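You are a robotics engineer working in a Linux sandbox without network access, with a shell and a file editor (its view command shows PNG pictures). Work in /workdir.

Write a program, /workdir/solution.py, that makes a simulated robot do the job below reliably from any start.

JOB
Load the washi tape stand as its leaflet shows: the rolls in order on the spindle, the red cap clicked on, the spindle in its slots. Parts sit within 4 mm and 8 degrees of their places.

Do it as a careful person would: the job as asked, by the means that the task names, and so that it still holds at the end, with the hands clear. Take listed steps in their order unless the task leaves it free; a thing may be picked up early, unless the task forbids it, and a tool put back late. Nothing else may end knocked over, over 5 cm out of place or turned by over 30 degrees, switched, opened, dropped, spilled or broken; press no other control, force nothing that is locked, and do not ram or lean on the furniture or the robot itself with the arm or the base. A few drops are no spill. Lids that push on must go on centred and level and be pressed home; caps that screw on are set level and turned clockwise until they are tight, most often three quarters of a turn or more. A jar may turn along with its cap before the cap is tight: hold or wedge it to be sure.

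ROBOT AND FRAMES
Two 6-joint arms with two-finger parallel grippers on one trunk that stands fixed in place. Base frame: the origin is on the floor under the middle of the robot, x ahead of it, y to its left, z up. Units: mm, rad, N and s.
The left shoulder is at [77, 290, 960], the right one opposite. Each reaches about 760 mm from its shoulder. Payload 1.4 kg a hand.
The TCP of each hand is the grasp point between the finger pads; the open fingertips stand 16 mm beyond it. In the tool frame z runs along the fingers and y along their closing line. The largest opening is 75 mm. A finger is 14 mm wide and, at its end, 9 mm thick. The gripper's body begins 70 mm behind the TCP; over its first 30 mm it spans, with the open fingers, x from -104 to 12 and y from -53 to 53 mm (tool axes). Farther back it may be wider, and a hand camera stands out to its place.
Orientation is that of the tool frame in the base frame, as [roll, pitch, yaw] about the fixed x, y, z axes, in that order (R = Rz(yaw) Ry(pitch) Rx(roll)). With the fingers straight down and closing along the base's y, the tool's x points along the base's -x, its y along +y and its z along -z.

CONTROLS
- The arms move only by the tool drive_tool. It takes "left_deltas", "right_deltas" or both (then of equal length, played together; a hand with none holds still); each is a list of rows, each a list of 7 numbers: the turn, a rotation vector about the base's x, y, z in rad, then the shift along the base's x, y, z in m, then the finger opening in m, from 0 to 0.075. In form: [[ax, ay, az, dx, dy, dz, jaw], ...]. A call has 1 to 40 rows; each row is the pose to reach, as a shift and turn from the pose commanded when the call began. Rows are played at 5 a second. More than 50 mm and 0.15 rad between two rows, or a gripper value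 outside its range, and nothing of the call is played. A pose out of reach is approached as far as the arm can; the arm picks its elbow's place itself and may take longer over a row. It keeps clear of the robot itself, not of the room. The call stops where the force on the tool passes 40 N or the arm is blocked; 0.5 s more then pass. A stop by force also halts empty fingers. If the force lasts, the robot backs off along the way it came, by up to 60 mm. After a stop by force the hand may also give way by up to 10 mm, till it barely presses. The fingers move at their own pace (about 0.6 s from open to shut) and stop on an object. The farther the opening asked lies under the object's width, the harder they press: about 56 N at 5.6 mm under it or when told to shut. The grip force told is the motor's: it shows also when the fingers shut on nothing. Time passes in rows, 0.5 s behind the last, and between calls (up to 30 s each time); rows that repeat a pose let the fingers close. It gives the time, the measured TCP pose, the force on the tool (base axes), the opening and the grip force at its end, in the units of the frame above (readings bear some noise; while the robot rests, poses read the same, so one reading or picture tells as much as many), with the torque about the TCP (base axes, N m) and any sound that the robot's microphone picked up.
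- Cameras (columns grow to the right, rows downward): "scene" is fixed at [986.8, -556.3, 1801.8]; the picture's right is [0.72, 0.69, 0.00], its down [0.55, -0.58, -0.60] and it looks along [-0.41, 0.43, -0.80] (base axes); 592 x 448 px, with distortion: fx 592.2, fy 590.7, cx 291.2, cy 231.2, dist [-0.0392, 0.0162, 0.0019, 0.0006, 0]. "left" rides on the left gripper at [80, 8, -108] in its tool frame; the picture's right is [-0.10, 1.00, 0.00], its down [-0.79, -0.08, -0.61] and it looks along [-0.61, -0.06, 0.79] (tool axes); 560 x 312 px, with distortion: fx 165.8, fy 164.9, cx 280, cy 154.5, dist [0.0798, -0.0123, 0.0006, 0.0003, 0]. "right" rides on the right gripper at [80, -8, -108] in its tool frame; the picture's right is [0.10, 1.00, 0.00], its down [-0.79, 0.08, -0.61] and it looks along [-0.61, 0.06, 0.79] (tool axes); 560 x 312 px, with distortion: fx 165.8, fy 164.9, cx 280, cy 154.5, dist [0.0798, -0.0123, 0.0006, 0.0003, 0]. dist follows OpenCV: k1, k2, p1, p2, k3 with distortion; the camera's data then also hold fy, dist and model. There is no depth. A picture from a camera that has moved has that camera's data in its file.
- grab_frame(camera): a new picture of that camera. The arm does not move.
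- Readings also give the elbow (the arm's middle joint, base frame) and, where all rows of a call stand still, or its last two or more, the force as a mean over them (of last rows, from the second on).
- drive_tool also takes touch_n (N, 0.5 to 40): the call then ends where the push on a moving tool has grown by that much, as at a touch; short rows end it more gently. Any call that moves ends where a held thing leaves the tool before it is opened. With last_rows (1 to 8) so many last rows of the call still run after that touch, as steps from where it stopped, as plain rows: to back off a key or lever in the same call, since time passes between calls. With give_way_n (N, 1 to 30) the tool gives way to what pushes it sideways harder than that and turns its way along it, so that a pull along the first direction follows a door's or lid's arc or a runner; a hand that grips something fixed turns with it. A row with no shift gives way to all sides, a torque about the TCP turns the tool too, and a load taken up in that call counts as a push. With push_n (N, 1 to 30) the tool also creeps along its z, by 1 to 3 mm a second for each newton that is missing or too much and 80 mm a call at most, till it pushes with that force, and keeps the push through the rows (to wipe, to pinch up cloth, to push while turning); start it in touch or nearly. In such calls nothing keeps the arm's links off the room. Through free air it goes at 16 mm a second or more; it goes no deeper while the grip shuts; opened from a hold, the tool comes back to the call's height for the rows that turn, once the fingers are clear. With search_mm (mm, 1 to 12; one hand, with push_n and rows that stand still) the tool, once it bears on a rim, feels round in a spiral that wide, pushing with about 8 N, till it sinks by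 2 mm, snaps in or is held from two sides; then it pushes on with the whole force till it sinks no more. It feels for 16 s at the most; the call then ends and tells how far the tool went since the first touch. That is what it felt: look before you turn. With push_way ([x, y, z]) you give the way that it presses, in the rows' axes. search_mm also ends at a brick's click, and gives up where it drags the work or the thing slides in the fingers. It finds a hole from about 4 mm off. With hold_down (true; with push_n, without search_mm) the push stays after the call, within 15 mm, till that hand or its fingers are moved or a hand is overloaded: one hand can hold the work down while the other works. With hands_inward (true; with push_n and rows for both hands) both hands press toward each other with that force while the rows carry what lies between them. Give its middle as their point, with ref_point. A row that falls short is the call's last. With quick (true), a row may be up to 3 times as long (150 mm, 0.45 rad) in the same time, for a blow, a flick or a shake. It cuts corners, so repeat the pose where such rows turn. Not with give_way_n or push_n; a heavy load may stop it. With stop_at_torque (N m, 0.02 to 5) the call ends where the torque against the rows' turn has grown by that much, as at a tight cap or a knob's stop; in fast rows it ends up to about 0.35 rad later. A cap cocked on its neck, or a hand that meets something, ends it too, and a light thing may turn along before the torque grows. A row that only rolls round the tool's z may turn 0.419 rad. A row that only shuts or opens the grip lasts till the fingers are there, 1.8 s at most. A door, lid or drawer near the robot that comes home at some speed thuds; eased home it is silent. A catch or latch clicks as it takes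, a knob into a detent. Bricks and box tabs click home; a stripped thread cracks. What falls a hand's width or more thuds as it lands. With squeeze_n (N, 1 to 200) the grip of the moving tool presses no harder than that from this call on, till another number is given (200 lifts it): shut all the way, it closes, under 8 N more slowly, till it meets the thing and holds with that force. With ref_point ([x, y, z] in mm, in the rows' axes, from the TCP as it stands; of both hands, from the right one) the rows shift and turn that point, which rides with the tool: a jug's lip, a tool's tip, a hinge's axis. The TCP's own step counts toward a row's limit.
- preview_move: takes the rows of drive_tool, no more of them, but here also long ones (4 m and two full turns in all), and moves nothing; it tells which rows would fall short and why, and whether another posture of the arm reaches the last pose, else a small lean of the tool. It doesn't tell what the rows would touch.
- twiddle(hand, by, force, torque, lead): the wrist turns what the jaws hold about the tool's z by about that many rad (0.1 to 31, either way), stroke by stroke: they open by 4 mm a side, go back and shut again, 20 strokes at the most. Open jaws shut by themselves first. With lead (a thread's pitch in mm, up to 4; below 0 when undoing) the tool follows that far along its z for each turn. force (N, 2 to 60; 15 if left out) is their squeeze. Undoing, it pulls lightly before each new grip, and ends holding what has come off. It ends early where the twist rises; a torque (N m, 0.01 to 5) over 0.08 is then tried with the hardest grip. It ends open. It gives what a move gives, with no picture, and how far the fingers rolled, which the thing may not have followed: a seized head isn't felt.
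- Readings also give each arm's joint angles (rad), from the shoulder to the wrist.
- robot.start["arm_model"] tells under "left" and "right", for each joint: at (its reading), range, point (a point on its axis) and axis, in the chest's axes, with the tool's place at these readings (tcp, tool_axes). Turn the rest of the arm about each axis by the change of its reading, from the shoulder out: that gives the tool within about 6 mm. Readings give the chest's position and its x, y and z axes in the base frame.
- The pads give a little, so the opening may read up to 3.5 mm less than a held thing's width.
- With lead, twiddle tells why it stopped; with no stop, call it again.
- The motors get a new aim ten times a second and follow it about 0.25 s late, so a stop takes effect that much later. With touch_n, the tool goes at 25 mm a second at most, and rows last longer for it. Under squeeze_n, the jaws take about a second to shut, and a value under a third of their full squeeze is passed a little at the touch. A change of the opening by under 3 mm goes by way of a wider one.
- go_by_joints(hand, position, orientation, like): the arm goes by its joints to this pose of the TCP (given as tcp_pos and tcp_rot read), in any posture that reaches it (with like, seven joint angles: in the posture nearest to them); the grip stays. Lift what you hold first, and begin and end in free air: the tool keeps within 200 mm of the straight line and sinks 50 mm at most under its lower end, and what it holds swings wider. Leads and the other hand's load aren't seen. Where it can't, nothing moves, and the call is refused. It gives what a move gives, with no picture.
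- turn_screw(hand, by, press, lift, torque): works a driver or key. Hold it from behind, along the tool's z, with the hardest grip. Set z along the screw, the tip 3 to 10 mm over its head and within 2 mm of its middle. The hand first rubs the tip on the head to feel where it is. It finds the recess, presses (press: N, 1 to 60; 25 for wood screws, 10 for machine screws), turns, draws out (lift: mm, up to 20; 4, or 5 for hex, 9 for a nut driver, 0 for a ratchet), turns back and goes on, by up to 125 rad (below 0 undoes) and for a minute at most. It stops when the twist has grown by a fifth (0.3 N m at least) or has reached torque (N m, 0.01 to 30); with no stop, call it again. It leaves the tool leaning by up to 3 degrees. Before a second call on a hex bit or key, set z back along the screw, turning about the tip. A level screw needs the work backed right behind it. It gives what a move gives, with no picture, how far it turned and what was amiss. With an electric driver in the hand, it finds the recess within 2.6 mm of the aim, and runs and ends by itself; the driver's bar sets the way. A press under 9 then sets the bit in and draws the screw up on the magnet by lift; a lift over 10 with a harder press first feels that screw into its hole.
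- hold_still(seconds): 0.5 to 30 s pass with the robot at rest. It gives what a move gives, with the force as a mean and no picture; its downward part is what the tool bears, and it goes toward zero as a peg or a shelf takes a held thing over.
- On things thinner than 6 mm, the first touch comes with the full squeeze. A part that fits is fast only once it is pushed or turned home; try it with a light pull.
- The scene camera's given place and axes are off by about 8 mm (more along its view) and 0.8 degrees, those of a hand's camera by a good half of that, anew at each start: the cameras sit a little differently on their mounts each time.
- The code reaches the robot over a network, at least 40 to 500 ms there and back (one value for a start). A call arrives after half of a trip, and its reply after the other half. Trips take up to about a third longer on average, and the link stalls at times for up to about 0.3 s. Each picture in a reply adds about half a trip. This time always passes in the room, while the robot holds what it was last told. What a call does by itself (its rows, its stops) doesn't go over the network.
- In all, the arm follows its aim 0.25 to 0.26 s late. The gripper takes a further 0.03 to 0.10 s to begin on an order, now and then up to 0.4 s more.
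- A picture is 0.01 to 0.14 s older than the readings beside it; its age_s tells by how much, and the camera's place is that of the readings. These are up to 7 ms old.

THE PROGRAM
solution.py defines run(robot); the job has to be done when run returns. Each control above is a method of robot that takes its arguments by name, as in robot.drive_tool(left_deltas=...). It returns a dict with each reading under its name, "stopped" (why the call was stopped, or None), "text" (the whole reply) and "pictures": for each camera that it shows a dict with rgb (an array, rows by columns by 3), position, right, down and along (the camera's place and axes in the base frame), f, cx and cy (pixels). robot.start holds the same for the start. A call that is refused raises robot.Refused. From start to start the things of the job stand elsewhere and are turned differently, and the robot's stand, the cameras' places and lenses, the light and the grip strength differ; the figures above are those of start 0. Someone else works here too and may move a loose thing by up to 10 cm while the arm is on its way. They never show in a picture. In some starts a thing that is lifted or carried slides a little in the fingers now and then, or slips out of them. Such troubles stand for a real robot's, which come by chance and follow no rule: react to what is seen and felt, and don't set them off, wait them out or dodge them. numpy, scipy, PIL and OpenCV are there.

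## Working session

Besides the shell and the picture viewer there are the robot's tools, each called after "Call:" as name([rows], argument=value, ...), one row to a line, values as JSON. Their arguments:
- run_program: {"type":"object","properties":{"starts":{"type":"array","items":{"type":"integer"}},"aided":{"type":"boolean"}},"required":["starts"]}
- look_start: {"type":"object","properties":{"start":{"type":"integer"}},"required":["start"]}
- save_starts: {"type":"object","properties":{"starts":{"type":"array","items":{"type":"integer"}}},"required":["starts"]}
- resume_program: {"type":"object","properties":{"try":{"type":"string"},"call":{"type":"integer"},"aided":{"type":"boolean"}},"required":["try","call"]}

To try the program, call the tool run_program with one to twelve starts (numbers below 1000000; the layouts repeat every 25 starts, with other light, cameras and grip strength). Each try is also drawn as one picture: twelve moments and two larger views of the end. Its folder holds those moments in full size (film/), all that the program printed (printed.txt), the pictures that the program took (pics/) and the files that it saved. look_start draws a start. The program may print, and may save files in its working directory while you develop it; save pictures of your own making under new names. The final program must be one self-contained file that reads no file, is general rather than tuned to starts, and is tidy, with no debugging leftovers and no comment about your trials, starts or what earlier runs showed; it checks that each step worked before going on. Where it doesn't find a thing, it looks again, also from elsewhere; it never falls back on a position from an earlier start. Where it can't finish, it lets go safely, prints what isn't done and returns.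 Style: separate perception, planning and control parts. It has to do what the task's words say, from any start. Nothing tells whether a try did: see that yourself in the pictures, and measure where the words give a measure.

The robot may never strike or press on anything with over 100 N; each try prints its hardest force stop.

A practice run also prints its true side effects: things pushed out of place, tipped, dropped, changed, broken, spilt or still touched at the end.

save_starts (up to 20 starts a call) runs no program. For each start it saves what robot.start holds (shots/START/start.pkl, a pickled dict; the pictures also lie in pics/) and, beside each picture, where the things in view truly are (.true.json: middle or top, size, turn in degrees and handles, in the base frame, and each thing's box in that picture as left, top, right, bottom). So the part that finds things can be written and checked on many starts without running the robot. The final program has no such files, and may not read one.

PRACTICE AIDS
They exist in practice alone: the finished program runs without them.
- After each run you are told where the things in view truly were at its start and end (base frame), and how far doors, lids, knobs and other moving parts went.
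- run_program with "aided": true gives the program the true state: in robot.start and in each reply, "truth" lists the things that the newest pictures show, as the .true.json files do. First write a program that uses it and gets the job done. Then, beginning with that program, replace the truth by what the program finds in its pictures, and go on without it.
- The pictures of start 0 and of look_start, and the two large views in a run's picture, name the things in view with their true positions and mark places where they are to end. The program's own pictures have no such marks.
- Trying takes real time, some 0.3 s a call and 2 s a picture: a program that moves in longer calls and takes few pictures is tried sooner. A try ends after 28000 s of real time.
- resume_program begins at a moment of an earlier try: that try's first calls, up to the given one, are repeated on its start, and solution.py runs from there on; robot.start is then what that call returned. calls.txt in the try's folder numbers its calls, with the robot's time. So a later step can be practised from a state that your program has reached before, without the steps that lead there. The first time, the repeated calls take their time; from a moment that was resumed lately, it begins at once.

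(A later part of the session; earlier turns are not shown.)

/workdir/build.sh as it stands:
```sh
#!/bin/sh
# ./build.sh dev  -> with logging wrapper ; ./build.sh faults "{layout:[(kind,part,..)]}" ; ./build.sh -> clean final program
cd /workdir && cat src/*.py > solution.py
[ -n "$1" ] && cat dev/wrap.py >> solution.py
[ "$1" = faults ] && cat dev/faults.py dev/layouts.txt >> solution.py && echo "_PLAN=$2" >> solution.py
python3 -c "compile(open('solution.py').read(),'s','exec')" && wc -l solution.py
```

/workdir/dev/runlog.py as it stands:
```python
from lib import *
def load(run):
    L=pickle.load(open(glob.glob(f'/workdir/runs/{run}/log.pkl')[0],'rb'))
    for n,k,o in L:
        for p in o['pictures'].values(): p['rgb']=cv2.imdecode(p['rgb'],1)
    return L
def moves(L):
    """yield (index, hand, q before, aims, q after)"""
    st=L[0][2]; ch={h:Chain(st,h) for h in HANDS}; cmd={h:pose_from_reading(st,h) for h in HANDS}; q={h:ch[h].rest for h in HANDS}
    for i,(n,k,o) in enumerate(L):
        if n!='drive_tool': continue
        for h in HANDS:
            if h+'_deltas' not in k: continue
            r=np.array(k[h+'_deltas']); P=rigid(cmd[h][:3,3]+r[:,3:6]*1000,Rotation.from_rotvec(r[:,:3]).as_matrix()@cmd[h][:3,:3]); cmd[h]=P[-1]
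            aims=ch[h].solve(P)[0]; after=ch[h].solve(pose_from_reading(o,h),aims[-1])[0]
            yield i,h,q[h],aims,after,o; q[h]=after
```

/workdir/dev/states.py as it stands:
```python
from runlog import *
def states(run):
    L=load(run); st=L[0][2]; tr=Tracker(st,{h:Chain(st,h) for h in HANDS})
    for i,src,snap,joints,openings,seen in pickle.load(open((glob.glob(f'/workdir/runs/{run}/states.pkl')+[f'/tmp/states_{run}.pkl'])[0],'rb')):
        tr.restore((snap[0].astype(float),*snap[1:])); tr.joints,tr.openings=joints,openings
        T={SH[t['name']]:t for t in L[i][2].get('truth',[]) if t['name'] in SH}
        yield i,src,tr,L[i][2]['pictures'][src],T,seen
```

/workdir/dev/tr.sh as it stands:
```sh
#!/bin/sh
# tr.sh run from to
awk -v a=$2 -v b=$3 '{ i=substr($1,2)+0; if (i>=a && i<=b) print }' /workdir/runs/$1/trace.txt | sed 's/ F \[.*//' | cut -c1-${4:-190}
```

View /tmp/leaf.png

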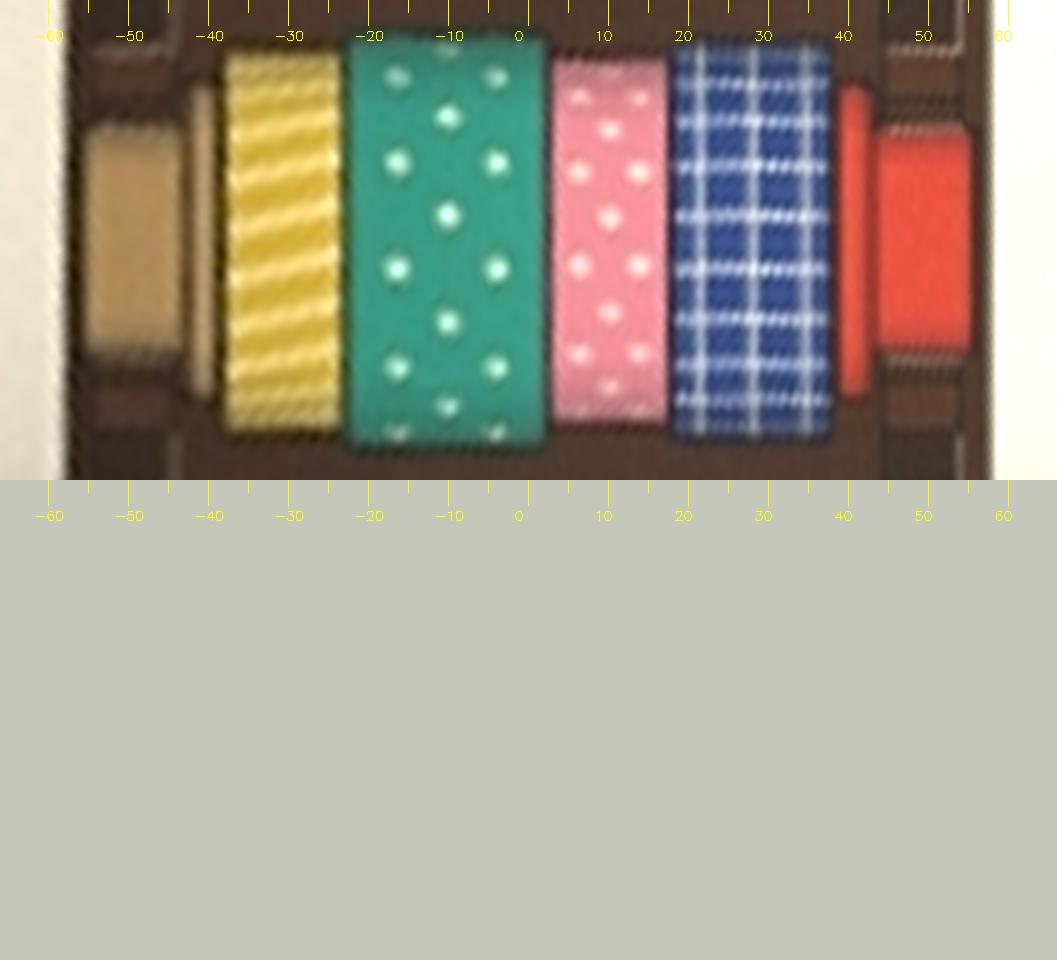

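```bash
cd /workdir; cat > dev/measure.py <<'EOF'
import numpy as np
# stand xy, heading ; spindle, yellow, teal, pink, blue, cap (xy) as reported at the end of each try (z: 776, rolls 775)
E={
200:((509,-90),178,(513,-89),(541,-91),(520,-90),(499,-89),(482,-88),(463,-88)),
201:((477,-5),13,(480,-5),(507,2),(486,-3),(467,-8),(450,-12),(431,-16)),
202:((364,209),-175,(368,210),(395,212),(375,210),(354,209),(336,207),(317,206)),
203:((525,16),-44,(528,13),(548,-6),(532,8),(517,22),(505,35),(491,48)),
204:((457,90),-15,(461,88),(487,82),(467,87),(447,92),(430,96),(412,101)),
205:((464,260),147,(467,258),(490,243),(472,254),(455,265),(440,275),(424,286)),
206:((474,72),-179,(477,72),(505,73),(485,72),(464,72),(446,71),(427,71)),
207:((473,-34),-90,(473,-37),(473,-65),(473,-44),(473,-23),(473,-6),(472,13)),
208:((422,6),-126,(424,8),(440,31),(428,14),(416,-4),(405,-17),(394,-33)),
209:((517,-63),-119,(518,-60),(532,-36),(522,-55),(512,-73),(503,-88),(493,-104)),
210:((545,152),-43,(547,150),(567,130),(552,145),(537,159),(524,171),(510,184)),
211:((497,20),-127,(495,17),(479,-4),(492,12),(504,28),(514,42),(526,57)),
212:((481,-42),-45,(483,-45),(503,-65),(489,-51),(474,-35),(461,-23),(448,-9)),
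213:((308,32),-85,(309,30),(311,2),(310,23),(308,43),(306,61),(305,80)),
214:((505,150),22,(507,151),(532,162),(514,153),(494,146),(478,139),(461,132)),
215:((464,35),110,(465,33),(474,7),(466,27),(460,46),(454,63),(448,81)),
216:((596,31),178,(598,32),(626,31),(605,32),(584,32),(566,33),(547,34)),
217:((376,173),1,(381,172),(409,173),(388,173),(367,172),(349,172),(330,172)),
218:((576,117),-74,(578,113),(586,86),(580,107),(574,126),(569,143),(564,162)),
219:((353,-72),101,(353,-76),(358,-103),(354,-82),(351,-62),(347,-45),(344,-26)),
220:((574,-120),43,(576,-119),(596,-100),(581,-114),(565,-128),(553,-140),(539,-153)),
221:((543,-34),135,(545,-36),(565,-56),(551,-42),(536,-27),(524,-14),(510,0)),
222:((519,82),49,(520,84),(539,105),(525,89),(511,74),(500,61),(487,46)),
223:((416,-27),130,(418,-30),(436,-52),(422,-36),(409,-19),(397,-7),(385,8))}
def report(E):
    nominal=np.array([3.0,30.6,10.2,-10.2,-28.1,-47.5]); out={}
    for s,(st,h,*p) in E.items():
        a=np.array([np.cos(np.radians(h)),np.sin(np.radians(h))]); d=np.array(p,float)-st
        if d[1]@a<0: a=-a
        out[s]=float(np.linalg.norm([d@a-nominal,d@np.array([-a[1],a[0]]),[0,1,1,1,1,0]],axis=0).max().round(1))
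    print('worst part, mm:',out,'max',max(out.values()))
if __name__=='__main__': report(E)
EOF
python3 dev/measure.py; cmp solution.py runs/032_start223/solution.py && echo same file
```

```text
worst part, mm: {200: 1.8, 201: 1.4, 202: 1.3, 203: 1.6, 204: 1.6, 205: 1.2, 206: 1.3, 207: 1.3, 208: 2.0, 209: 1.5, 210: 1.6, 211: 1.5, 212: 2.2, 213: 1.9, 214: 1.8, 215: 2.4, 216: 2.4, 217: 2.7, 218: 2.4, 219: 1.6, 220: 2.1, 221: 1.5, 222: 1.7, 223: 2.1} max 2.7
same file
```

Call:
run_program(starts=[224,5025,17326,40077,81253,123454,250030,333331,470007,605058,777784,912360], aided=false)

```text
start 224: the program ran to its end; ended at 699 s after 283 calls; force stops 0; side effects: none; picture: runs/033_start224/film.png
truly, at the start (base frame, mm): tape stand middle [427.0, 168.0, 761.0], turned -156.0 degrees; tape spindle middle [464.0, -16.0, 783.0], turned 95.0 degrees; yellow washi tape roll middle [392.0, -28.0, 737.0], turned -161.0 degrees; teal washi tape roll middle [463.0, -114.0, 742.0], turned -95.0 degrees; pink washi tape roll middle [545.0, -122.0, 737.0], turned -88.0 degrees; blue washi tape roll middle [553.0, 161.0, 740.0], turned 5.0 degrees; spindle cap middle [628.0, -83.0, 739.0], turned -124.0 degrees; yellow pen cup middle [420.0, -632.0, 774.0], turned -98.0 degrees; carousel foot middle [480.0, -510.0, 805.0], turned -90.0 degrees; bearing ring middle [400.0, -375.0, 734.0], turned -90.0 degrees; carousel knob middle [405.0, -295.0, 743.0], turned -90.0 degrees; blue pen cup middle [427.0, -735.0, 762.0], turned 5.0 degrees; teal pen cup middle [589.0, -638.0, 768.0], turned 82.0 degrees; carousel turntable middle [565.0, -315.0, 786.0], turned -70.0 degrees; red pen cup middle [579.0, -732.0, 780.0], turned -80.0 degrees
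truly, at the end (base frame, mm): tape stand middle [427.0, 168.0, 761.0], turned -156.0 degrees; tape spindle middle [430.0, 169.0, 776.0], turned -66.0 degrees; yellow washi tape roll middle [456.0, 181.0, 775.0], turned -66.0 degrees; teal washi tape roll middle [437.0, 172.0, 775.0], turned 114.0 degrees; pink washi tape roll middle [418.0, 163.0, 775.0], turned 114.0 degrees; blue washi tape roll middle [402.0, 156.0, 775.0], turned 114.0 degrees; spindle cap middle [384.0, 148.0, 776.0], turned 114.0 degrees; carousel knob middle [405.0, -295.0, 743.0], turned -90.0 degrees; bearing ring middle [400.0, -375.0, 734.0], turned -90.0 degrees; carousel foot middle [480.0, -510.0, 805.0], turned -90.0 degrees; carousel turntable middle [565.0, -315.0, 786.0], turned -70.0 degrees
Setback: the spindle is gone from the stand
Setback: the spindle is gone from the stand
Setback: can't find the stand
Setback: can't find the stand
Setback: can't find the stand
Not done: the spindle into the stand

start 5025: the program ran to its end; ended at 381 s after 167 calls; force stops 0; side effects: none; picture: runs/033_start5025/film.png
truly, at the start (base frame, mm): tape stand middle [509.0, -90.0, 761.0], turned 178.0 degrees; tape spindle middle [476.0, 54.0, 783.0], turned 178.0 degrees; yellow washi tape roll middle [597.0, 11.0, 737.0], turned -17.0 degrees; teal washi tape roll middle [689.0, -110.0, 742.0], turned 11.0 degrees; pink washi tape roll middle [342.0, 104.0, 737.0], turned -126.0 degrees; blue washi tape roll middle [374.0, -152.0, 740.0], turned 57.0 degrees; spindle cap middle [367.0, -20.0, 739.0], turned 53.0 degrees; tape stand leaflet middle [588.0, 284.0, 863.0], turned -11.0 degrees
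truly, at the end (base frame, mm): tape stand middle [509.0, -90.0, 761.0], turned 178.0 degrees; tape spindle middle [513.0, -89.0, 776.0], turned -92.0 degrees; yellow washi tape roll middle [540.0, -90.0, 775.0], turned 88.0 degrees; teal washi tape roll middle [519.0, -90.0, 775.0], turned -92.0 degrees; pink washi tape roll middle [499.0, -89.0, 775.0], turned 88.0 degrees; blue washi tape roll middle [481.0, -89.0, 775.0], turned -92.0 degrees; spindle cap middle [462.0, -88.0, 776.0], turned -92.0 degrees; tape stand leaflet middle [588.0, 284.0, 863.0], turned -11.0 degrees
Done: the rolls and the cap are on the spindle, and it lies in the stand.

start 17326: the program ran to its end; ended at 387 s after 169 calls; force stops 0; side effects: none; picture: runs/033_start17326/film.png
truly, at the start (base frame, mm): tape stand middle [477.0, -5.0, 761.0], turned 13.0 degrees; tape spindle middle [453.0, 179.0, 783.0], turned 52.0 degrees; yellow washi tape roll middle [531.0, 105.0, 737.0], turned -133.0 degrees; teal washi tape roll middle [553.0, -135.0, 742.0], turned 77.0 degrees; pink washi tape roll middle [622.0, 12.0, 737.0], turned 117.0 degrees; blue washi tape roll middle [391.0, 120.0, 740.0], turned -97.0 degrees; spindle cap middle [417.0, 252.0, 739.0], turned -104.0 degrees; carousel knob middle [636.0, -205.0, 743.0], turned -45.0 degrees
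truly, at the end (base frame, mm): tape stand middle [477.0, -5.0, 761.0], turned 13.0 degrees; tape spindle middle [480.0, -5.0, 776.0], turned -77.0 degrees; yellow washi tape roll middle [507.0, 2.0, 775.0], turned 103.0 degrees; teal washi tape roll middle [486.0, -3.0, 775.0], turned 103.0 degrees; pink washi tape roll middle [467.0, -8.0, 775.0], turned 103.0 degrees; blue washi tape roll middle [450.0, -12.0, 775.0], turned -77.0 degrees; spindle cap middle [431.0, -16.0, 776.0], turned 103.0 degrees
Done: the rolls and the cap are on the spindle, and it lies in the stand.

start 40077: the program ran to its end; ended at 1387 s after 511 calls; force stops 0; side effects: none; picture: runs/033_start40077/film.png
truly, at the start (base frame, mm): tape stand middle [363.0, 210.0, 761.0], turned -175.0 degrees; tape spindle middle [559.0, 162.0, 783.0], turned 142.0 degrees; yellow washi tape roll middle [348.0, -184.0, 737.0], turned 150.0 degrees; teal washi tape roll middle [358.0, -55.0, 742.0], turned 25.0 degrees; pink washi tape roll middle [357.0, 48.0, 737.0], turned -42.0 degrees; blue washi tape roll middle [476.0, 48.0, 740.0], turned -165.0 degrees; spindle cap middle [417.0, 124.0, 739.0], turned 156.0 degrees; carousel knob middle [355.0, -245.0, 743.0], turned -90.0 degrees; bearing ring middle [350.0, -325.0, 734.0], turned -90.0 degrees; carousel turntable middle [515.0, -265.0, 786.0], turned -70.0 degrees
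truly, at the end (base frame, mm): tape stand middle [381.0, 209.0, 761.0], turned -174.0 degrees; tape spindle middle [385.0, 210.0, 776.0], turned -83.0 degrees; yellow washi tape roll middle [413.0, 213.0, 775.0], turned 96.0 degrees; teal washi tape roll middle [393.0, 210.0, 775.0], turned -84.0 degrees; pink washi tape roll middle [372.0, 208.0, 775.0], turned 97.0 degrees; blue washi tape roll middle [354.0, 206.0, 775.0], turned 96.0 degrees; spindle cap middle [335.0, 204.0, 776.0], turned 96.0 degrees; bearing ring middle [350.0, -325.0, 734.0], turned -90.0 degrees; carousel knob middle [355.0, -245.0, 743.0], turned -90.0 degrees; carousel foot middle [430.0, -460.0, 805.0], turned -90.0 degrees; carousel turntable middle [515.0, -265.0, 786.0], turned -70.0 degrees; yellow pen cup middle [370.0, -582.0, 774.0], turned -98.0 degrees
Setback: the spindle is gone from the stand
Setback: the spindle is gone from the stand
Setback: the spindle is gone from the stand
Setback: the spindle is gone from the stand
Setback: the spindle is gone from the stand
Setback: the spindle is gone from the stand
Setback: the spindle is gone from the stand
Setback: the spindle is gone from the stand
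Setback: the spindle is gone from the stand
Setback: the spindle is not where it should be
Setback: the stand is not where it should be
Setback: no way found to take the spindle to its place
Setback: the spindle is gone from the stand
Setback: the spindle moved
Setback: can't find the stand
Not done: the spindle into the stand

start 81253: the program ran to its end; ended at 327 s after 146 calls; force stops 0; side effects: none; picture: runs/033_start81253/film.png
truly, at the start (base frame, mm): tape stand middle [525.0, 16.0, 761.0], turned -44.0 degrees; tape spindle middle [502.0, 186.0, 783.0], turned -69.0 degrees; yellow washi tape roll middle [405.0, 209.0, 737.0], turned -1.0 degrees; teal washi tape roll middle [383.0, 42.0, 742.0], turned 175.0 degrees; pink washi tape roll middle [326.0, 107.0, 737.0], turned 78.0 degrees; blue washi tape roll middle [261.0, 186.0, 740.0], turned 77.0 degrees; spindle cap middle [341.0, 260.0, 739.0], turned -136.0 degrees; tape stand leaflet middle [653.0, 333.0, 863.0], turned -45.0 degrees; carousel knob middle [601.0, -170.0, 743.0], turned -45.0 degrees
truly, at the end (base frame, mm): tape stand middle [525.0, 16.0, 761.0], turned -44.0 degrees; tape spindle middle [528.0, 13.0, 776.0], turned 46.0 degrees; yellow washi tape roll middle [548.0, -6.0, 775.0], turned 46.0 degrees; teal washi tape roll middle [533.0, 8.0, 775.0], turned -134.0 degrees; pink washi tape roll middle [518.0, 23.0, 775.0], turned -134.0 degrees; blue washi tape roll middle [505.0, 35.0, 775.0], turned -134.0 degrees; spindle cap middle [491.0, 48.0, 776.0], turned -133.0 degrees; tape stand leaflet middle [653.0, 333.0, 863.0], turned -45.0 degrees
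Done: the rolls and the cap are on the spindle, and it lies in the stand.

start 123454: the program ran to its end; ended at 448 s after 186 calls; force stops 0; side effects: none; picture: runs/033_start123454/film.png
truly, at the start (base frame, mm): tape stand middle [457.0, 90.0, 761.0], turned -15.0 degrees; tape spindle middle [527.0, -164.0, 783.0], turned -155.0 degrees; yellow washi tape roll middle [600.0, 108.0, 737.0], turned 124.0 degrees; teal washi tape roll middle [384.0, -92.0, 742.0], turned 145.0 degrees; pink washi tape roll middle [573.0, -101.0, 737.0], turned 167.0 degrees; blue washi tape roll middle [329.0, 51.0, 740.0], turned 40.0 degrees; spindle cap middle [407.0, 215.0, 739.0], turned 123.0 degrees; carousel knob middle [636.0, -276.0, 743.0], turned -45.0 degrees; tape stand leaflet middle [717.0, 225.0, 863.0], turned -42.0 degrees; bearing ring middle [689.0, -336.0, 734.0], turned -45.0 degrees
truly, at the end (base frame, mm): tape stand middle [457.0, 90.0, 761.0], turned -15.0 degrees; tape spindle middle [460.0, 89.0, 776.0], turned 75.0 degrees; yellow washi tape roll middle [486.0, 82.0, 775.0], turned -104.0 degrees; teal washi tape roll middle [466.0, 88.0, 775.0], turned -105.0 degrees; pink washi tape roll middle [446.0, 93.0, 775.0], turned 76.0 degrees; blue washi tape roll middle [429.0, 97.0, 775.0], turned -105.0 degrees; spindle cap middle [411.0, 102.0, 776.0], turned -105.0 degrees
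Done: the rolls and the cap are on the spindle, and it lies in the stand.

start 250030: the program ran to its end; ended at 401 s after 168 calls; force stops 0; side effects: none; picture: runs/033_start250030/film.png
truly, at the start (base frame, mm): tape stand middle [464.0, 260.0, 761.0], turned 147.0 degrees; tape spindle middle [495.0, -61.0, 783.0], turned -127.0 degrees; yellow washi tape roll middle [475.0, 43.0, 737.0], turned 77.0 degrees; teal washi tape roll middle [564.0, 11.0, 742.0], turned -162.0 degrees; pink washi tape roll middle [675.0, 63.0, 737.0], turned 100.0 degrees; blue washi tape roll middle [565.0, 143.0, 740.0], turned -109.0 degrees; spindle cap middle [393.0, 17.0, 739.0], turned -104.0 degrees; tape stand leaflet middle [708.0, 295.0, 863.0], turned -50.0 degrees
truly, at the end (base frame, mm): tape stand middle [464.0, 260.0, 761.0], turned 147.0 degrees; tape spindle middle [467.0, 258.0, 776.0], turned 57.0 degrees; yellow washi tape roll middle [490.0, 243.0, 775.0], turned -123.0 degrees; teal washi tape roll middle [472.0, 255.0, 775.0], turned -123.0 degrees; pink washi tape roll middle [455.0, 266.0, 775.0], turned -123.0 degrees; blue washi tape roll middle [441.0, 275.0, 775.0], turned 58.0 degrees; spindle cap middle [425.0, 286.0, 776.0], turned 57.0 degrees
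Done: the rolls and the cap are on the spindle, and it lies in the stand.

start 333331: the program ran to its end; ended at 512 s after 226 calls; force stops 0; side effects: none; picture: runs/033_start333331/film.png
truly, at the start (base frame, mm): tape stand middle [474.0, 72.0, 761.0], turned -179.0 degrees; tape spindle middle [372.0, 4.0, 783.0], turned -87.0 degrees; yellow washi tape roll middle [632.0, 75.0, 737.0], turned -52.0 degrees; teal washi tape roll middle [519.0, -102.0, 742.0], turned 122.0 degrees; pink washi tape roll middle [577.0, 134.0, 737.0], turned 49.0 degrees; blue washi tape roll middle [511.0, 206.0, 740.0], turned 139.0 degrees; spindle cap middle [316.0, 218.0, 739.0], turned -36.0 degrees; tape stand leaflet middle [703.0, 310.0, 863.0], turned -51.0 degrees
truly, at the end (base frame, mm): tape stand middle [474.0, 72.0, 761.0], turned -179.0 degrees; tape spindle middle [476.0, 72.0, 776.0], turned 92.0 degrees; yellow washi tape roll middle [504.0, 73.0, 775.0], turned 92.0 degrees; teal washi tape roll middle [484.0, 72.0, 775.0], turned -89.0 degrees; pink washi tape roll middle [462.0, 72.0, 775.0], turned -88.0 degrees; blue washi tape roll middle [445.0, 71.0, 775.0], turned -88.0 degrees; spindle cap middle [426.0, 71.0, 776.0], turned 92.0 degrees
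Setback: the yellow moved
Setback: the right arm did not get there: it is out of reach
Done: the rolls and the cap are on the spindle, and it lies in the stand.

start 470007: the program ran to its end; ended at 452 s after 190 calls; force stops 0; side effects: none; picture: runs/033_start470007/film.png
truly, at the start (base frame, mm): tape stand middle [473.0, -34.0, 761.0], turned -90.0 degrees; tape spindle middle [466.0, 112.0, 783.0], turned 179.0 degrees; yellow washi tape roll middle [379.0, -153.0, 737.0], turned 113.0 degrees; teal washi tape roll middle [574.0, -151.0, 742.0], turned 85.0 degrees; pink washi tape roll middle [555.0, 107.0, 737.0], turned -99.0 degrees; blue washi tape roll middle [426.0, 197.0, 740.0], turned -47.0 degrees; spindle cap middle [382.0, 77.0, 739.0], turned 88.0 degrees; carousel knob middle [405.0, -295.0, 743.0], turned -90.0 degrees; bearing ring middle [400.0, -375.0, 734.0], turned -90.0 degrees; carousel turntable middle [565.0, -315.0, 786.0], turned -70.0 degrees
truly, at the end (base frame, mm): tape stand middle [473.0, -34.0, 761.0], turned -90.0 degrees; tape spindle middle [473.0, -38.0, 776.0], turned 1.0 degrees; yellow washi tape roll middle [473.0, -65.0, 775.0], turned 1.0 degrees; teal washi tape roll middle [472.0, -44.0, 775.0], turned 1.0 degrees; pink washi tape roll middle [472.0, -24.0, 775.0], turned 2.0 degrees; blue washi tape roll middle [472.0, -6.0, 775.0], turned -179.0 degrees; spindle cap middle [472.0, 13.0, 776.0], turned -179.0 degrees; carousel knob middle [405.0, -295.0, 743.0], turned -90.0 degrees; bearing ring middle [400.0, -375.0, 734.0], turned -90.0 degrees; carousel foot middle [480.0, -510.0, 805.0], turned -90.0 degrees; carousel turntable middle [565.0, -315.0, 786.0],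 turned -70.0 degrees; yellow pen cup middle [420.0, -632.0, 774.0], turned -98.0 degrees
Setback: the left arm did not get there: stopped in row 12 (left hand): the held thing left the tool; the commanded pose is now the measured one
Done: the rolls and the cap are on the spindle, and it lies in the stand.

start 605058: the program ran to its end; ended at 442 s after 197 calls; force stops 0; side effects: none; picture: runs/033_start605058/film.png
truly, at the start (base frame, mm): tape stand middle [513.0, 42.0, 761.0], turned -126.0 degrees; tape spindle middle [340.0, 42.0, 783.0], turned -16.0 degrees; yellow washi tape roll middle [606.0, -2.0, 737.0], turned 164.0 degrees; teal washi tape roll middle [448.0, -109.0, 742.0], turned 150.0 degrees; pink washi tape roll middle [524.0, -149.0, 737.0], turned -144.0 degrees; blue washi tape roll middle [433.0, 126.0, 740.0], turned -179.0 degrees; spindle cap middle [542.0, 181.0, 739.0], turned 26.0 degrees; tape stand leaflet middle [743.0, 207.0, 863.0], turned -50.0 degrees; carousel knob middle [672.0, -311.0, 743.0], turned -45.0 degrees
truly, at the end (base frame, mm): tape stand middle [513.0, 42.0, 761.0], turned -126.0 degrees; tape spindle middle [515.0, 45.0, 776.0], turned 145.0 degrees; yellow washi tape roll middle [531.0, 68.0, 775.0], turned -36.0 degrees; teal washi tape roll middle [519.0, 51.0, 775.0], turned -35.0 degrees; pink washi tape roll middle [507.0, 33.0, 775.0], turned -36.0 degrees; blue washi tape roll middle [497.0, 19.0, 775.0], turned -35.0 degrees; spindle cap middle [485.0, 4.0, 776.0], turned 144.0 degrees
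Done: the rolls and the cap are on the spindle, and it lies in the stand.

start 777784: the program ran to its end; ended at 405 s after 185 calls; force stops 0; side effects: none; picture: runs/033_start777784/film.png
truly, at the start (base frame, mm): tape stand middle [517.0, -63.0, 761.0], turned -119.0 degrees; tape spindle middle [401.0, -2.0, 783.0], turned -89.0 degrees; yellow washi tape roll middle [690.0, -7.0, 737.0], turned -7.0 degrees; teal washi tape roll middle [571.0, -227.0, 742.0], turned 26.0 degrees; pink washi tape roll middle [543.0, 124.0, 737.0], turned 21.0 degrees; blue washi tape roll middle [317.0, 55.0, 740.0], turned 69.0 degrees; spindle cap middle [407.0, 99.0, 739.0], turned -172.0 degrees; tape stand leaflet middle [686.0, 225.0, 863.0], turned -41.0 degrees; carousel knob middle [636.0, -276.0, 743.0], turned -45.0 degrees
truly, at the end (base frame, mm): tape stand middle [517.0, -63.0, 761.0], turned -119.0 degrees; tape spindle middle [519.0, -61.0, 776.0], turned 151.0 degrees; yellow washi tape roll middle [533.0, -36.0, 775.0], turned -29.0 degrees; teal washi tape roll middle [522.0, -55.0, 775.0], turned -29.0 degrees; pink washi tape roll middle [512.0, -73.0, 775.0], turned -29.0 degrees; blue washi tape roll middle [503.0, -88.0, 775.0], turned -29.0 degrees; spindle cap middle [494.0, -105.0, 776.0], turned 150.0 degrees
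Done: the rolls and the cap are on the spindle, and it lies in the stand.

start 912360: the program ran to its end; ended at 386 s after 176 calls; force stops 0; side effects: none; picture: runs/033_start912360/film.png
truly, at the start (base frame, mm): tape stand middle [545.0, 152.0, 761.0], turned -43.0 degrees; tape spindle middle [433.0, 55.0, 783.0], turned -180.0 degrees; yellow washi tape roll middle [636.0, 50.0, 737.0], turned -90.0 degrees; teal washi tape roll middle [524.0, 17.0, 742.0], turned -148.0 degrees; pink washi tape roll middle [538.0, -89.0, 737.0], turned -13.0 degrees; blue washi tape roll middle [377.0, 167.0, 740.0], turned -29.0 degrees; spindle cap middle [514.0, 270.0, 739.0], turned -131.0 degrees
truly, at the end (base frame, mm): tape stand middle [545.0, 152.0, 761.0], turned -43.0 degrees; tape spindle middle [547.0, 149.0, 776.0], turned -133.0 degrees; yellow washi tape roll middle [568.0, 130.0, 775.0], turned 46.0 degrees; teal washi tape roll middle [552.0, 144.0, 775.0], turned -133.0 degrees; pink washi tape roll middle [537.0, 159.0, 775.0], turned 47.0 degrees; blue washi tape roll middle [524.0, 170.0, 775.0], turned 47.0 degrees; spindle cap middle [511.0, 184.0, 776.0], turned -133.0 degrees
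Done: the rolls and the cap are on the spindle, and it lies in the stand.
```

View /workdir/runs/033_start224/film.png

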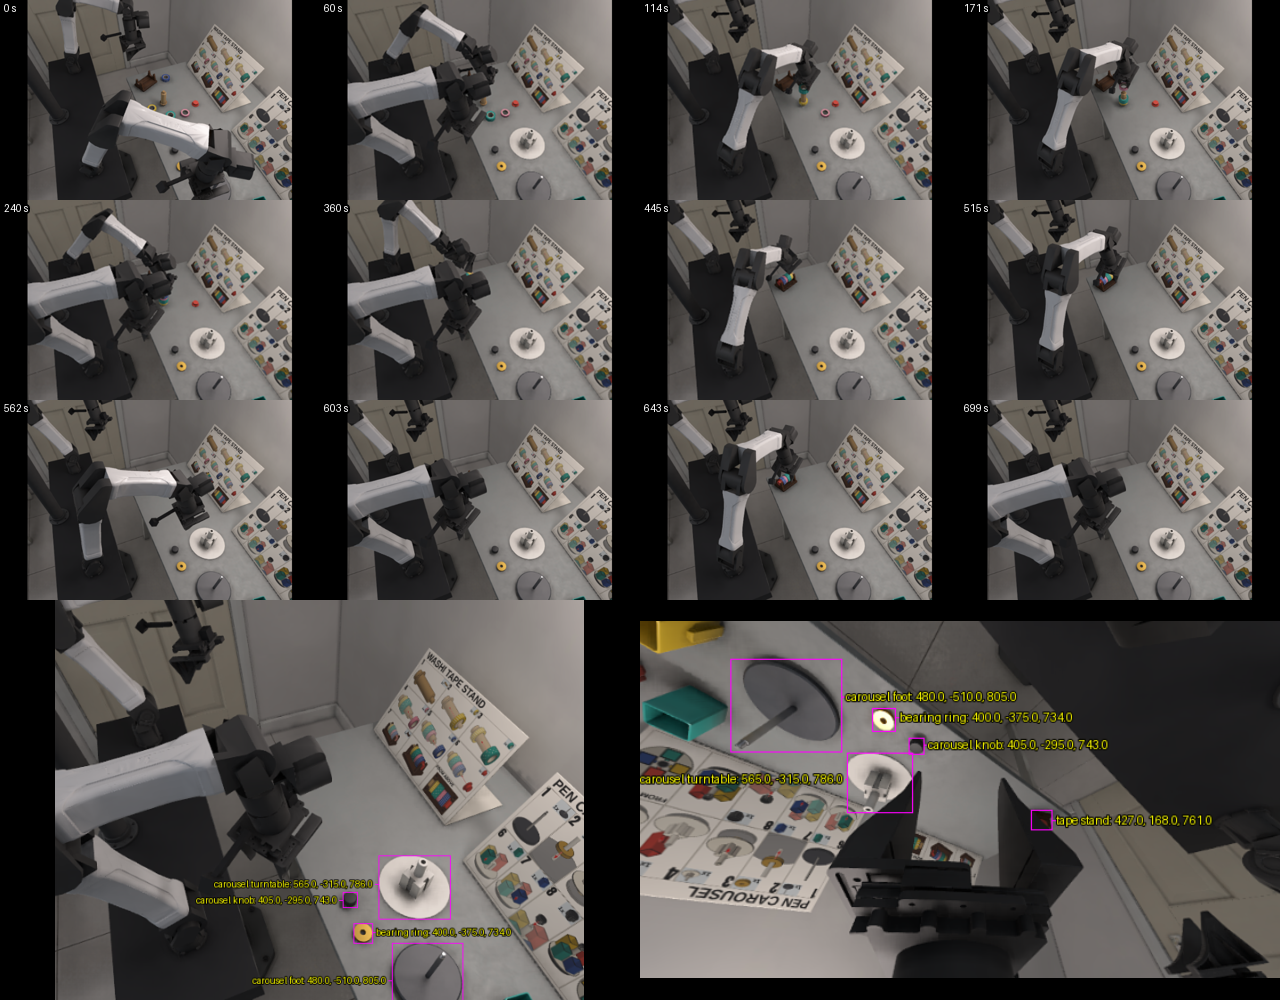

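```bash
cd /workdir; ./build.sh dev; cat dev/overlay.py dev/show.py
```

```text
2470 solution.py
# overlay.py run out.png scale idx...   draws the tracker's state (after the look) on that picture
from states import *
def draw(tr,src,pic,sc):
    v=View(tr,src,pic); p=v.picture; im=np.clip(pic['rgb'][...,::-1]*(130/np.percentile(pic['rgb'],80)),0,255).astype(np.uint8)
    im=cv2.resize(im,None,fx=sc,fy=sc,interpolation=cv2.INTER_CUBIC)
    items=[(SHAPES[n],n,(0,255,0)) for n in tr.parts()]+[(finger_shape(s,tr.openings[h]),h,(0,0,255)) for h in HANDS for s in(-1,1)]
    for sh,n,c in items:
        pose=tr.pose(n,v.camera); pts=carry(pose,sh.edges(inverse(pose)[:3,3])[0]); pts=pts[pts[:,2]>10]
        for x,y in (p.project(pts)+.5)*sc-.5:
            if 0<=x<im.shape[1] and 0<=y<im.shape[0]: im[int(y),int(x)]=c
    return im
if __name__=='__main__':
    want=list(map(int,sys.argv[4:])); ims={}
    for i,src,tr,pic,T,seen in states(sys.argv[1]):
        if i in want: ims[i]=draw(tr,src,pic,float(sys.argv[3]))
    ims=[ims[i] for i in want]; w=max(i.shape[1] for i in ims)
    cv2.imwrite(sys.argv[2],np.vstack([cv2.copyMakeBorder(i,0,4,0,w-i.shape[1],0) for i in ims]))
# show.py run out.png scale idx[:x0,y0,x1,y1] ...
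from runlog import *
L=load(sys.argv[1]); sc=float(sys.argv[3]); ims=[]
for a in sys.argv[4:]:
    i,_,box=a.partition(':'); p=list(L[int(i)][2]['pictures'].values())[0]; im=p['rgb'][...,::-1]
    if box: x0,y0,x1,y1=map(int,box.split(',')); im=im[y0:y1,x0:x1]
    im=np.clip(im*(130/np.percentile(im,80)),0,255).astype(np.uint8)
    ims.append(cv2.resize(im,None,fx=sc,fy=sc,interpolation=cv2.INTER_CUBIC))
h=max(i.shape[0] for i in ims); ims=[cv2.copyMakeBorder(i,0,h-i.shape[0],0,4,0) for i in ims]
cv2.imwrite(sys.argv[2],np.hstack(ims))
```

Call:
run_program(starts=[224,40077], aided=true)

```text
start 224: the program ran to its end; ended at 683 s after 286 calls; force stops 0; side effects: none; picture: runs/034_start224/film.png
truly, at the start (base frame, mm): tape stand middle [427.0, 168.0, 761.0], turned -156.0 degrees; tape spindle middle [464.0, -16.0, 783.0], turned 95.0 degrees; yellow washi tape roll middle [392.0, -28.0, 737.0], turned -161.0 degrees; teal washi tape roll middle [463.0, -114.0, 742.0], turned -95.0 degrees; pink washi tape roll middle [545.0, -122.0, 737.0], turned -88.0 degrees; blue washi tape roll middle [553.0, 161.0, 740.0], turned 5.0 degrees; spindle cap middle [628.0, -83.0, 739.0], turned -124.0 degrees; yellow pen cup middle [420.0, -632.0, 774.0], turned -98.0 degrees; carousel foot middle [480.0, -510.0, 805.0], turned -90.0 degrees; bearing ring middle [400.0, -375.0, 734.0], turned -90.0 degrees; carousel knob middle [405.0, -295.0, 743.0], turned -90.0 degrees; blue pen cup middle [427.0, -735.0, 762.0], turned 5.0 degrees; teal pen cup middle [589.0, -638.0, 768.0], turned 82.0 degrees; carousel turntable middle [565.0, -315.0, 786.0], turned -70.0 degrees; red pen cup middle [579.0, -732.0, 780.0], turned -80.0 degrees
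truly, at the end (base frame, mm): tape stand middle [427.0, 168.0, 761.0], turned -156.0 degrees; tape spindle middle [429.0, 168.0, 776.0], turned -66.0 degrees; yellow washi tape roll middle [454.0, 180.0, 775.0], turned -66.0 degrees; teal washi tape roll middle [435.0, 171.0, 775.0], turned 114.0 degrees; pink washi tape roll middle [417.0, 162.0, 775.0], turned 114.0 degrees; blue washi tape roll middle [401.0, 155.0, 775.0], turned 114.0 degrees; spindle cap middle [383.0, 148.0, 776.0], turned 114.0 degrees; carousel knob middle [405.0, -295.0, 743.0], turned -90.0 degrees; bearing ring middle [400.0, -375.0, 734.0], turned -90.0 degrees; carousel turntable middle [565.0, -315.0, 786.0], turned -70.0 degrees; carousel foot middle [480.0, -510.0, 805.0], turned -90.0 degrees
Setback: the spindle is gone from the stand
Setback: the spindle is gone from the stand
Setback: can't find the stand
Setback: can't find the stand
Setback: can't find the stand
Not done: the spindle into the stand
calls 287 pics 132 real 1368 cpu 265 t 682.6

start 40077: the program ran to its end; ended at 1189 s after 470 calls; force stops 0; side effects: wt teal is still touched; picture: runs/034_start40077/film.png
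truly, at the start (base frame, mm): tape stand middle [363.0, 210.0, 761.0], turned -175.0 degrees; tape spindle middle [559.0, 162.0, 783.0], turned 142.0 degrees; yellow washi tape roll middle [348.0, -184.0, 737.0], turned 150.0 degrees; teal washi tape roll middle [358.0, -55.0, 742.0], turned 25.0 degrees; pink washi tape roll middle [357.0, 48.0, 737.0], turned -42.0 degrees; blue washi tape roll middle [476.0, 48.0, 740.0], turned -165.0 degrees; spindle cap middle [417.0, 124.0, 739.0], turned 156.0 degrees; carousel knob middle [355.0, -245.0, 743.0], turned -90.0 degrees; bearing ring middle [350.0, -325.0, 734.0], turned -90.0 degrees; carousel turntable middle [515.0, -265.0, 786.0], turned -70.0 degrees
truly, at the end (base frame, mm): tape stand middle [365.0, 211.0, 761.0], turned -175.0 degrees; tape spindle middle [206.0, 324.0, 1021.0], turned 61.0 degrees; yellow washi tape roll middle [228.0, 308.0, 1024.0], turned 52.0 degrees; teal washi tape roll middle [211.0, 320.0, 1023.0], turned -130.0 degrees; pink washi tape roll middle [195.0, 332.0, 1019.0], turned -122.0 degrees; blue washi tape roll middle [180.0, 342.0, 1017.0], turned 50.0 degrees; spindle cap middle [165.0, 354.0, 1015.0], turned 60.0 degrees; bearing ring middle [350.0, -325.0, 734.0], turned -90.0 degrees; carousel knob middle [355.0, -245.0, 743.0], turned -90.0 degrees; carousel foot middle [430.0, -460.0, 805.0], turned -90.0 degrees; carousel turntable middle [515.0, -265.0, 786.0], turned -70.0 degrees; yellow pen cup middle [370.0, -582.0, 774.0], turned -98.0 degrees
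Setback: the left arm did not get there: the cap won't line up with the spindle
Setback: the spindle is gone from the stand
Setback: the spindle is gone from the stand
Setback: the spindle is gone from the stand
Setback: the spindle is gone from the stand
Setback: the spindle is gone from the stand
Setback: the spindle is gone from the stand
Setback: the spindle is gone from the stand
Setback: the spindle is gone from the stand
Setback: the spindle is not where it should be
Setback: no way found to take the spindle to its place
Setback: the stand is not where it should be
Setback: no way found to take the spindle to its place
Not done: the spindle into the stand
calls 471 pics 217 real 2338 cpu 524 t 1188.8
```

```bash
cd /workdir; for s in 224 40077; do echo == $s; grep -n "SETBACK" runs/034_start$s/trace.txt | cut -c1-100 | head -20; done; a=$(grep "gone from" runs/034_start224/trace.txt | head -1 | sed 's/\[\([0-9]*\)\].*/\1/'); dev/tr.sh 034_start224 $((a-6)) $((a+6)) 150; a=$(grep "gone from" runs/034_start224/trace.txt | sed -n 2p | sed 's/\[\([0-9]*\)\].*/\1/'); dev/tr.sh 034_start224 $((a-1)) $((a+12)) 150
```

```text
== 224
164:[169] SETBACK the spindle is gone from the stand
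198:[202] SETBACK the spindle is gone from the stand
225:[223] SETBACK can't find the stand
260:[252] SETBACK can't find the stand
289:[279] SETBACK can't find the stand
== 40077
123:[129] SETBACK the left arm did not get there: the cap won't line up with the spindle
173:[185] SETBACK the spindle is gone from the stand
203:[214] SETBACK the spindle is gone from the stand
233:[244] SETBACK the spindle is gone from the stand
263:[274] SETBACK the spindle is gone from the stand
295:[309] SETBACK the spindle is gone from the stand
325:[339] SETBACK the spindle is gone from the stand
355:[369] SETBACK the spindle is gone from the stand
385:[401] SETBACK the spindle is gone from the stand
399:[410] SETBACK the spindle is not where it should be
406:[415] SETBACK no way found to take the spindle to its place
451:[458] SETBACK the stand is not where it should be
457:[463] SETBACK no way found to take the spindle to its place
458:[464] SETBACK no place found to set the spindle down
459:[466] SETBACK no place found to set the spindle down
[163]   jaw 63 62.9
[164]   glide miss [0.8 0.4 1. ] [-0.1 -0.2  0.1]
[165]   look left  st67 ca98 ye58!0.1 te80 pi72 bl71
[167]   look left  st68!0.1 ca98 ye58!0.1 te86 pi78 bl74
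[168]   travel left 2 [ 239.  315. 1017.] miss [-1.1 -0.2  1.6] [ 0.1 -0.4  0.3]
[169] SETBACK the spindle is gone from the stand
[173]   retry left []
[173]   look left  st34!1.0
[173]   look right st42
[173]   find spindle True [483. 177. 768.] tilt 87
[173] SURVEY st(430, 165, 761) sp(432, 158, 771)/87 lost 
[173] PLAN spindle pick 0.2 right -52 [483. 177. 768.] [483. 177. 768.] 
[174]   travel right 2 [430. 155. 840.] miss [-1.8 -2.1 -1.5] [-0.3  0.1  0.4]
[175]   look right st42 ca88 ye43 te64 pi70 bl72
[201]   travel right 2 [ 237. -314. 1017.] miss [-3.2  0.8  2.5] [-0.1 -0.5 -0.2]
[202] SETBACK the spindle is gone from the stand
[206]   retry left []
[206]   look left  st32!1.0
[206]   look right st44!0.1
[206]   find stand False [431. 166. 730.] tilt 0
[206]   find spindle True [505. 173. 751.] tilt 94
[206] SURVEY sp(457, 147, 747)/94 lost {'stand'}
[207]   travel left 2 [ 239.  315. 1015.] miss [-0.8 -0.1 -0.4] [ 0.   0.6 -0.1]
[210]   look scene sp0!0.1
[210]   look left  sp15!0.1 ca30!1.0 ye66 te75 pi58 bl61
[210]   find stand False [431. 166. 730.] tilt 0
[210] SURVEY sp(457, 147, 747)/94 lost {'stand'}
[211]   travel right 2 [ 242. -315. 1013.] miss [ 2.1  0.2 -1.8] [-0.1  0.2  0.3]
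[214]   look left  sp12!0.1 ca29!1.0 ye61 te64 pi64 bl59
[214]   find stand False [431. 166. 730.] tilt 0
[214] SURVEY sp(457, 147, 747)/94 lost {'stand'}
```

View /workdir/runs/034_start40077/film.png

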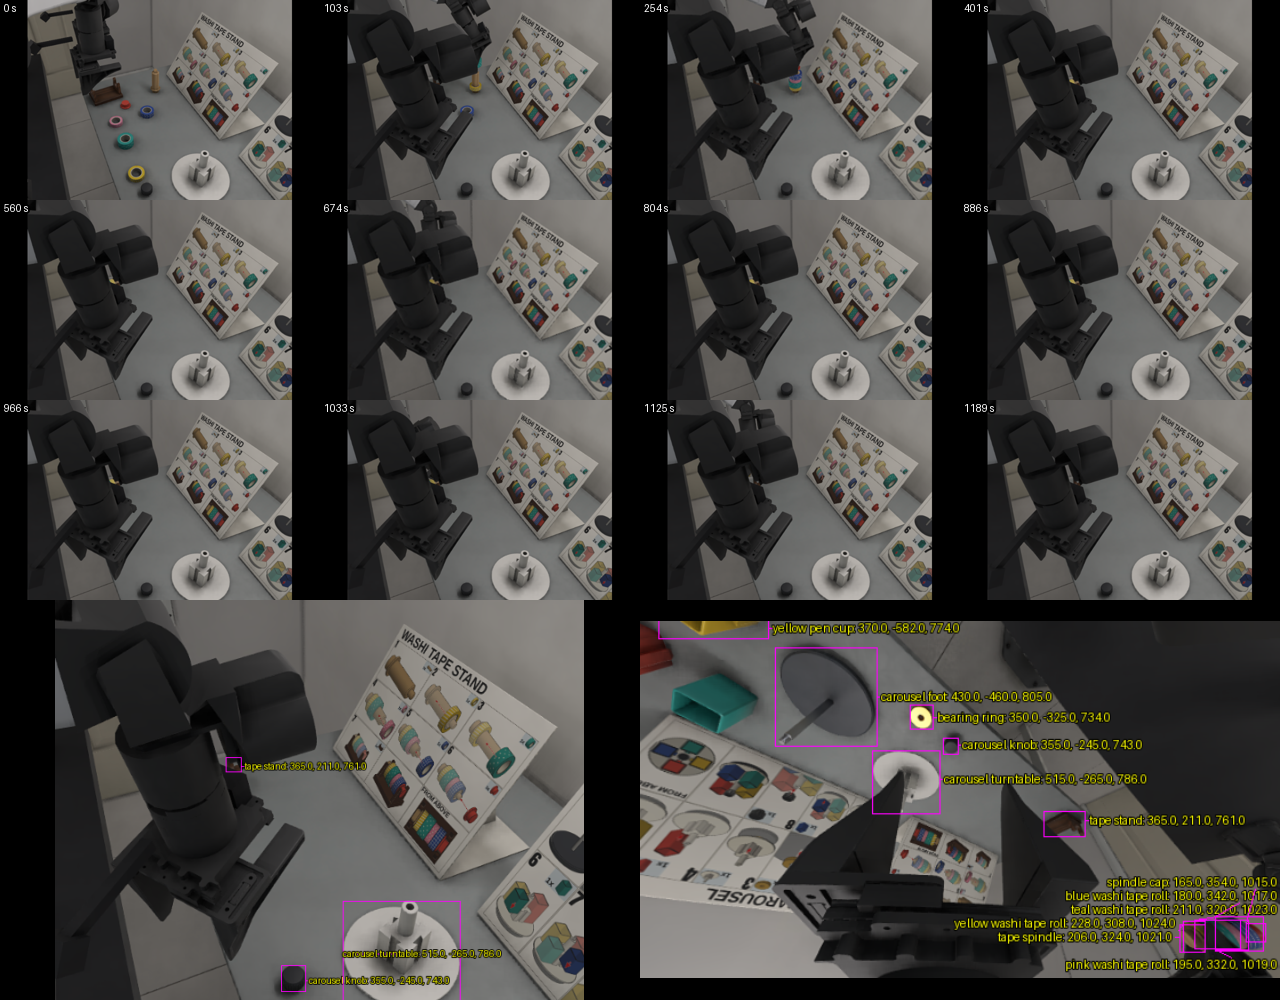

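```bash
cd /workdir; dev/tr.sh 034_start40077 182 190 150; echo ...; dev/tr.sh 034_start40077 401 416 170; echo ...; dev/tr.sh 034_start40077 448 470 170; cat dev/states.py
```

```text
[183]   look left  st79 ca98 ye33!0.1 te81 pi76 bl41
[184]   travel left 2 [ 239.  315. 1017.] miss [-1.3  0.4  1.5] [ 0.  -0.6  0.1]
[185] SETBACK the spindle is gone from the stand
[189]   retry left []
[189]   look left  st29!1.0
[189]   look right st45
[189]   find spindle True [422. 210. 771.] tilt 89
[189] SURVEY st(365, 208, 760) sp(368, 205, 772)/89 lost 
[189] PLAN spindle pick 0.0 left -90 [422. 210. 771.] [422. 210. 771.] 
[190]   travel left 2 [373. 207. 841.] miss [-0.3 -0.9 -0.6] [-0.2 -0.2 -0.3]
...
[401] SETBACK the spindle is gone from the stand
[405]   retry left []
[405]   look left  st27!1.0
[405]   look right st41
[405]   find spindle True [445. 202. 751.] tilt 94
[405] SURVEY st(368, 208, 759) sp(391, 195, 747)/94 lost 
[405] PLAN spindle pick 1.7 left -60 [445. 202. 751.] [445. 202. 751.] 
[406]   travel left 3 [389. 195. 817.] miss [-1.5  0.5 -0.4] [-0.2  0.5 -0. ]
[407]   retry left ['cap', 'stand']
[407]   look left  st44 ca38 ye0!0.2 te0!0.6 pi2!0.5 bl25!0.7
[408]   settle miss [-1.3 -0.4 -0.3] [-0.3  0.1 -0.2]
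[409]   retry left ['stand']
[409]   look left  st45 ca34!0.8 ye0!0.2 te0!0.6 pi0!0.2 bl22!0.8
[409]   find spindle False [451. 222. 751.] tilt 94
[410] SETBACK the spindle is not where it should be
[412]   glide miss [ 4.2 -1.7  3.9] [-0.3 -0.6  0. ]
[415]   retry left ['cap']
[415]   look left  st30!0.2 ca50 ye0!0.2 te0!0.7 pi23!0.7 bl34!0.8
[415]   look right st57 ca0!0.6 pi0!0.4 bl0!0.8
[415] SURVEY st(369, 209, 758) sp(395, 214, 747)/94 lost 
[415] PLAN spindle pick inf left -90 [449. 221. 751.] [449. 221. 751.] 
[415] SETBACK no way found to take the spindle to its place
...
[448]   settle miss [ 0.9 -0.2  0.9] [-0.1 -0.   0. ]
[449]   look left  st53 ca94 ye68 te91 pi87 bl65 | spindle-stand [-0.3 -0.1 53.2] tilt 90 grip -89 [-36.   0.  -1.] TRUE [-5.  0. 64.] tilt 90/0
[452]   settle miss [ 0.  -1.  -0.3] [-0.  0. -0.]
[453]   look left  st55 ca95 ye63 te92 pi97 bl67 | spindle-stand [ 1.8 -0.7 52.4] tilt 91 grip -90 [-36.  -0.  -2.] TRUE [-3.  0. 63.] tilt 91/0
[454]   glide miss [-0.2  0.5  0.5] [ 0.1 -0.3  0.1]
[455]   look left  st36 ca96 ye60 te90 pi83 bl59 | spindle-stand [ 2.8  1.  28.8] tilt 90 grip -89 [-36.   0.  -1.] TRUE [-2.  0. 39.] tilt 90/0
[456]   glide miss [ 1.3 -0.6 10. ] [-0.2 -0.2  0.1]
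[457]   look left  st34!0.4 ca76 ye51 te77 pi62 bl35 | spindle-stand [ 3.4 -0.5 24.5] tilt 86 grip -84 [-36.   0.   2.] TRUE [-1. -1. 35.] tilt 85/0
[458] SETBACK the stand is not where it should be
[460]   glide miss [0.7 0.4 0.8] [ 0.  -0.1  0.1]
[463]   look left  st51 ca92 ye66 te95 pi97 bl80 | spindle-stand [ 2.1 -0.9 77.1] tilt 89 grip -88 [-36.   0.  -0.] TRUE [-3.  0. 87.] tilt 90/0
[463]   look right st84 ca5!1.0 bl15!0.6 | spindle-stand [ 1.7 -0.8 77.2] tilt 89 grip -88 [-36.   0.  -0.] TRUE [-3.  0. 87.] tilt 90/0
[463] SURVEY st(372, 212, 756) lost 
[463] PLAN spindle deliver inf left -88 [427. 217. 833.] [317. 206. 771.] 
[463] SETBACK no way found to take the spindle to its place
[464] SETBACK no place found to set the spindle down
[466] SETBACK no place found to set the spindle down
[469]   travel left 2 [ 237.  316. 1017.] miss [-3.1  0.8  1.6] [ 0.1 -0.2  0.2]
from runlog import *
def states(run):
    L=load(run); st=L[0][2]; tr=Tracker(st,{h:Chain(st,h) for h in HANDS})
    for i,src,snap,joints,openings,seen in pickle.load(open((glob.glob(f'/workdir/runs/{run}/states.pkl')+[f'/tmp/states_{run}.pkl'])[0],'rb')):
        tr.restore((snap[0].astype(float),*snap[1:])); tr.joints,tr.openings=joints,openings
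        T={SH[t['name']]:t for t in L[i][2].get('truth',[]) if t['name'] in SH}
        yield i,src,tr,L[i][2]['pictures'][src],T,seen
```

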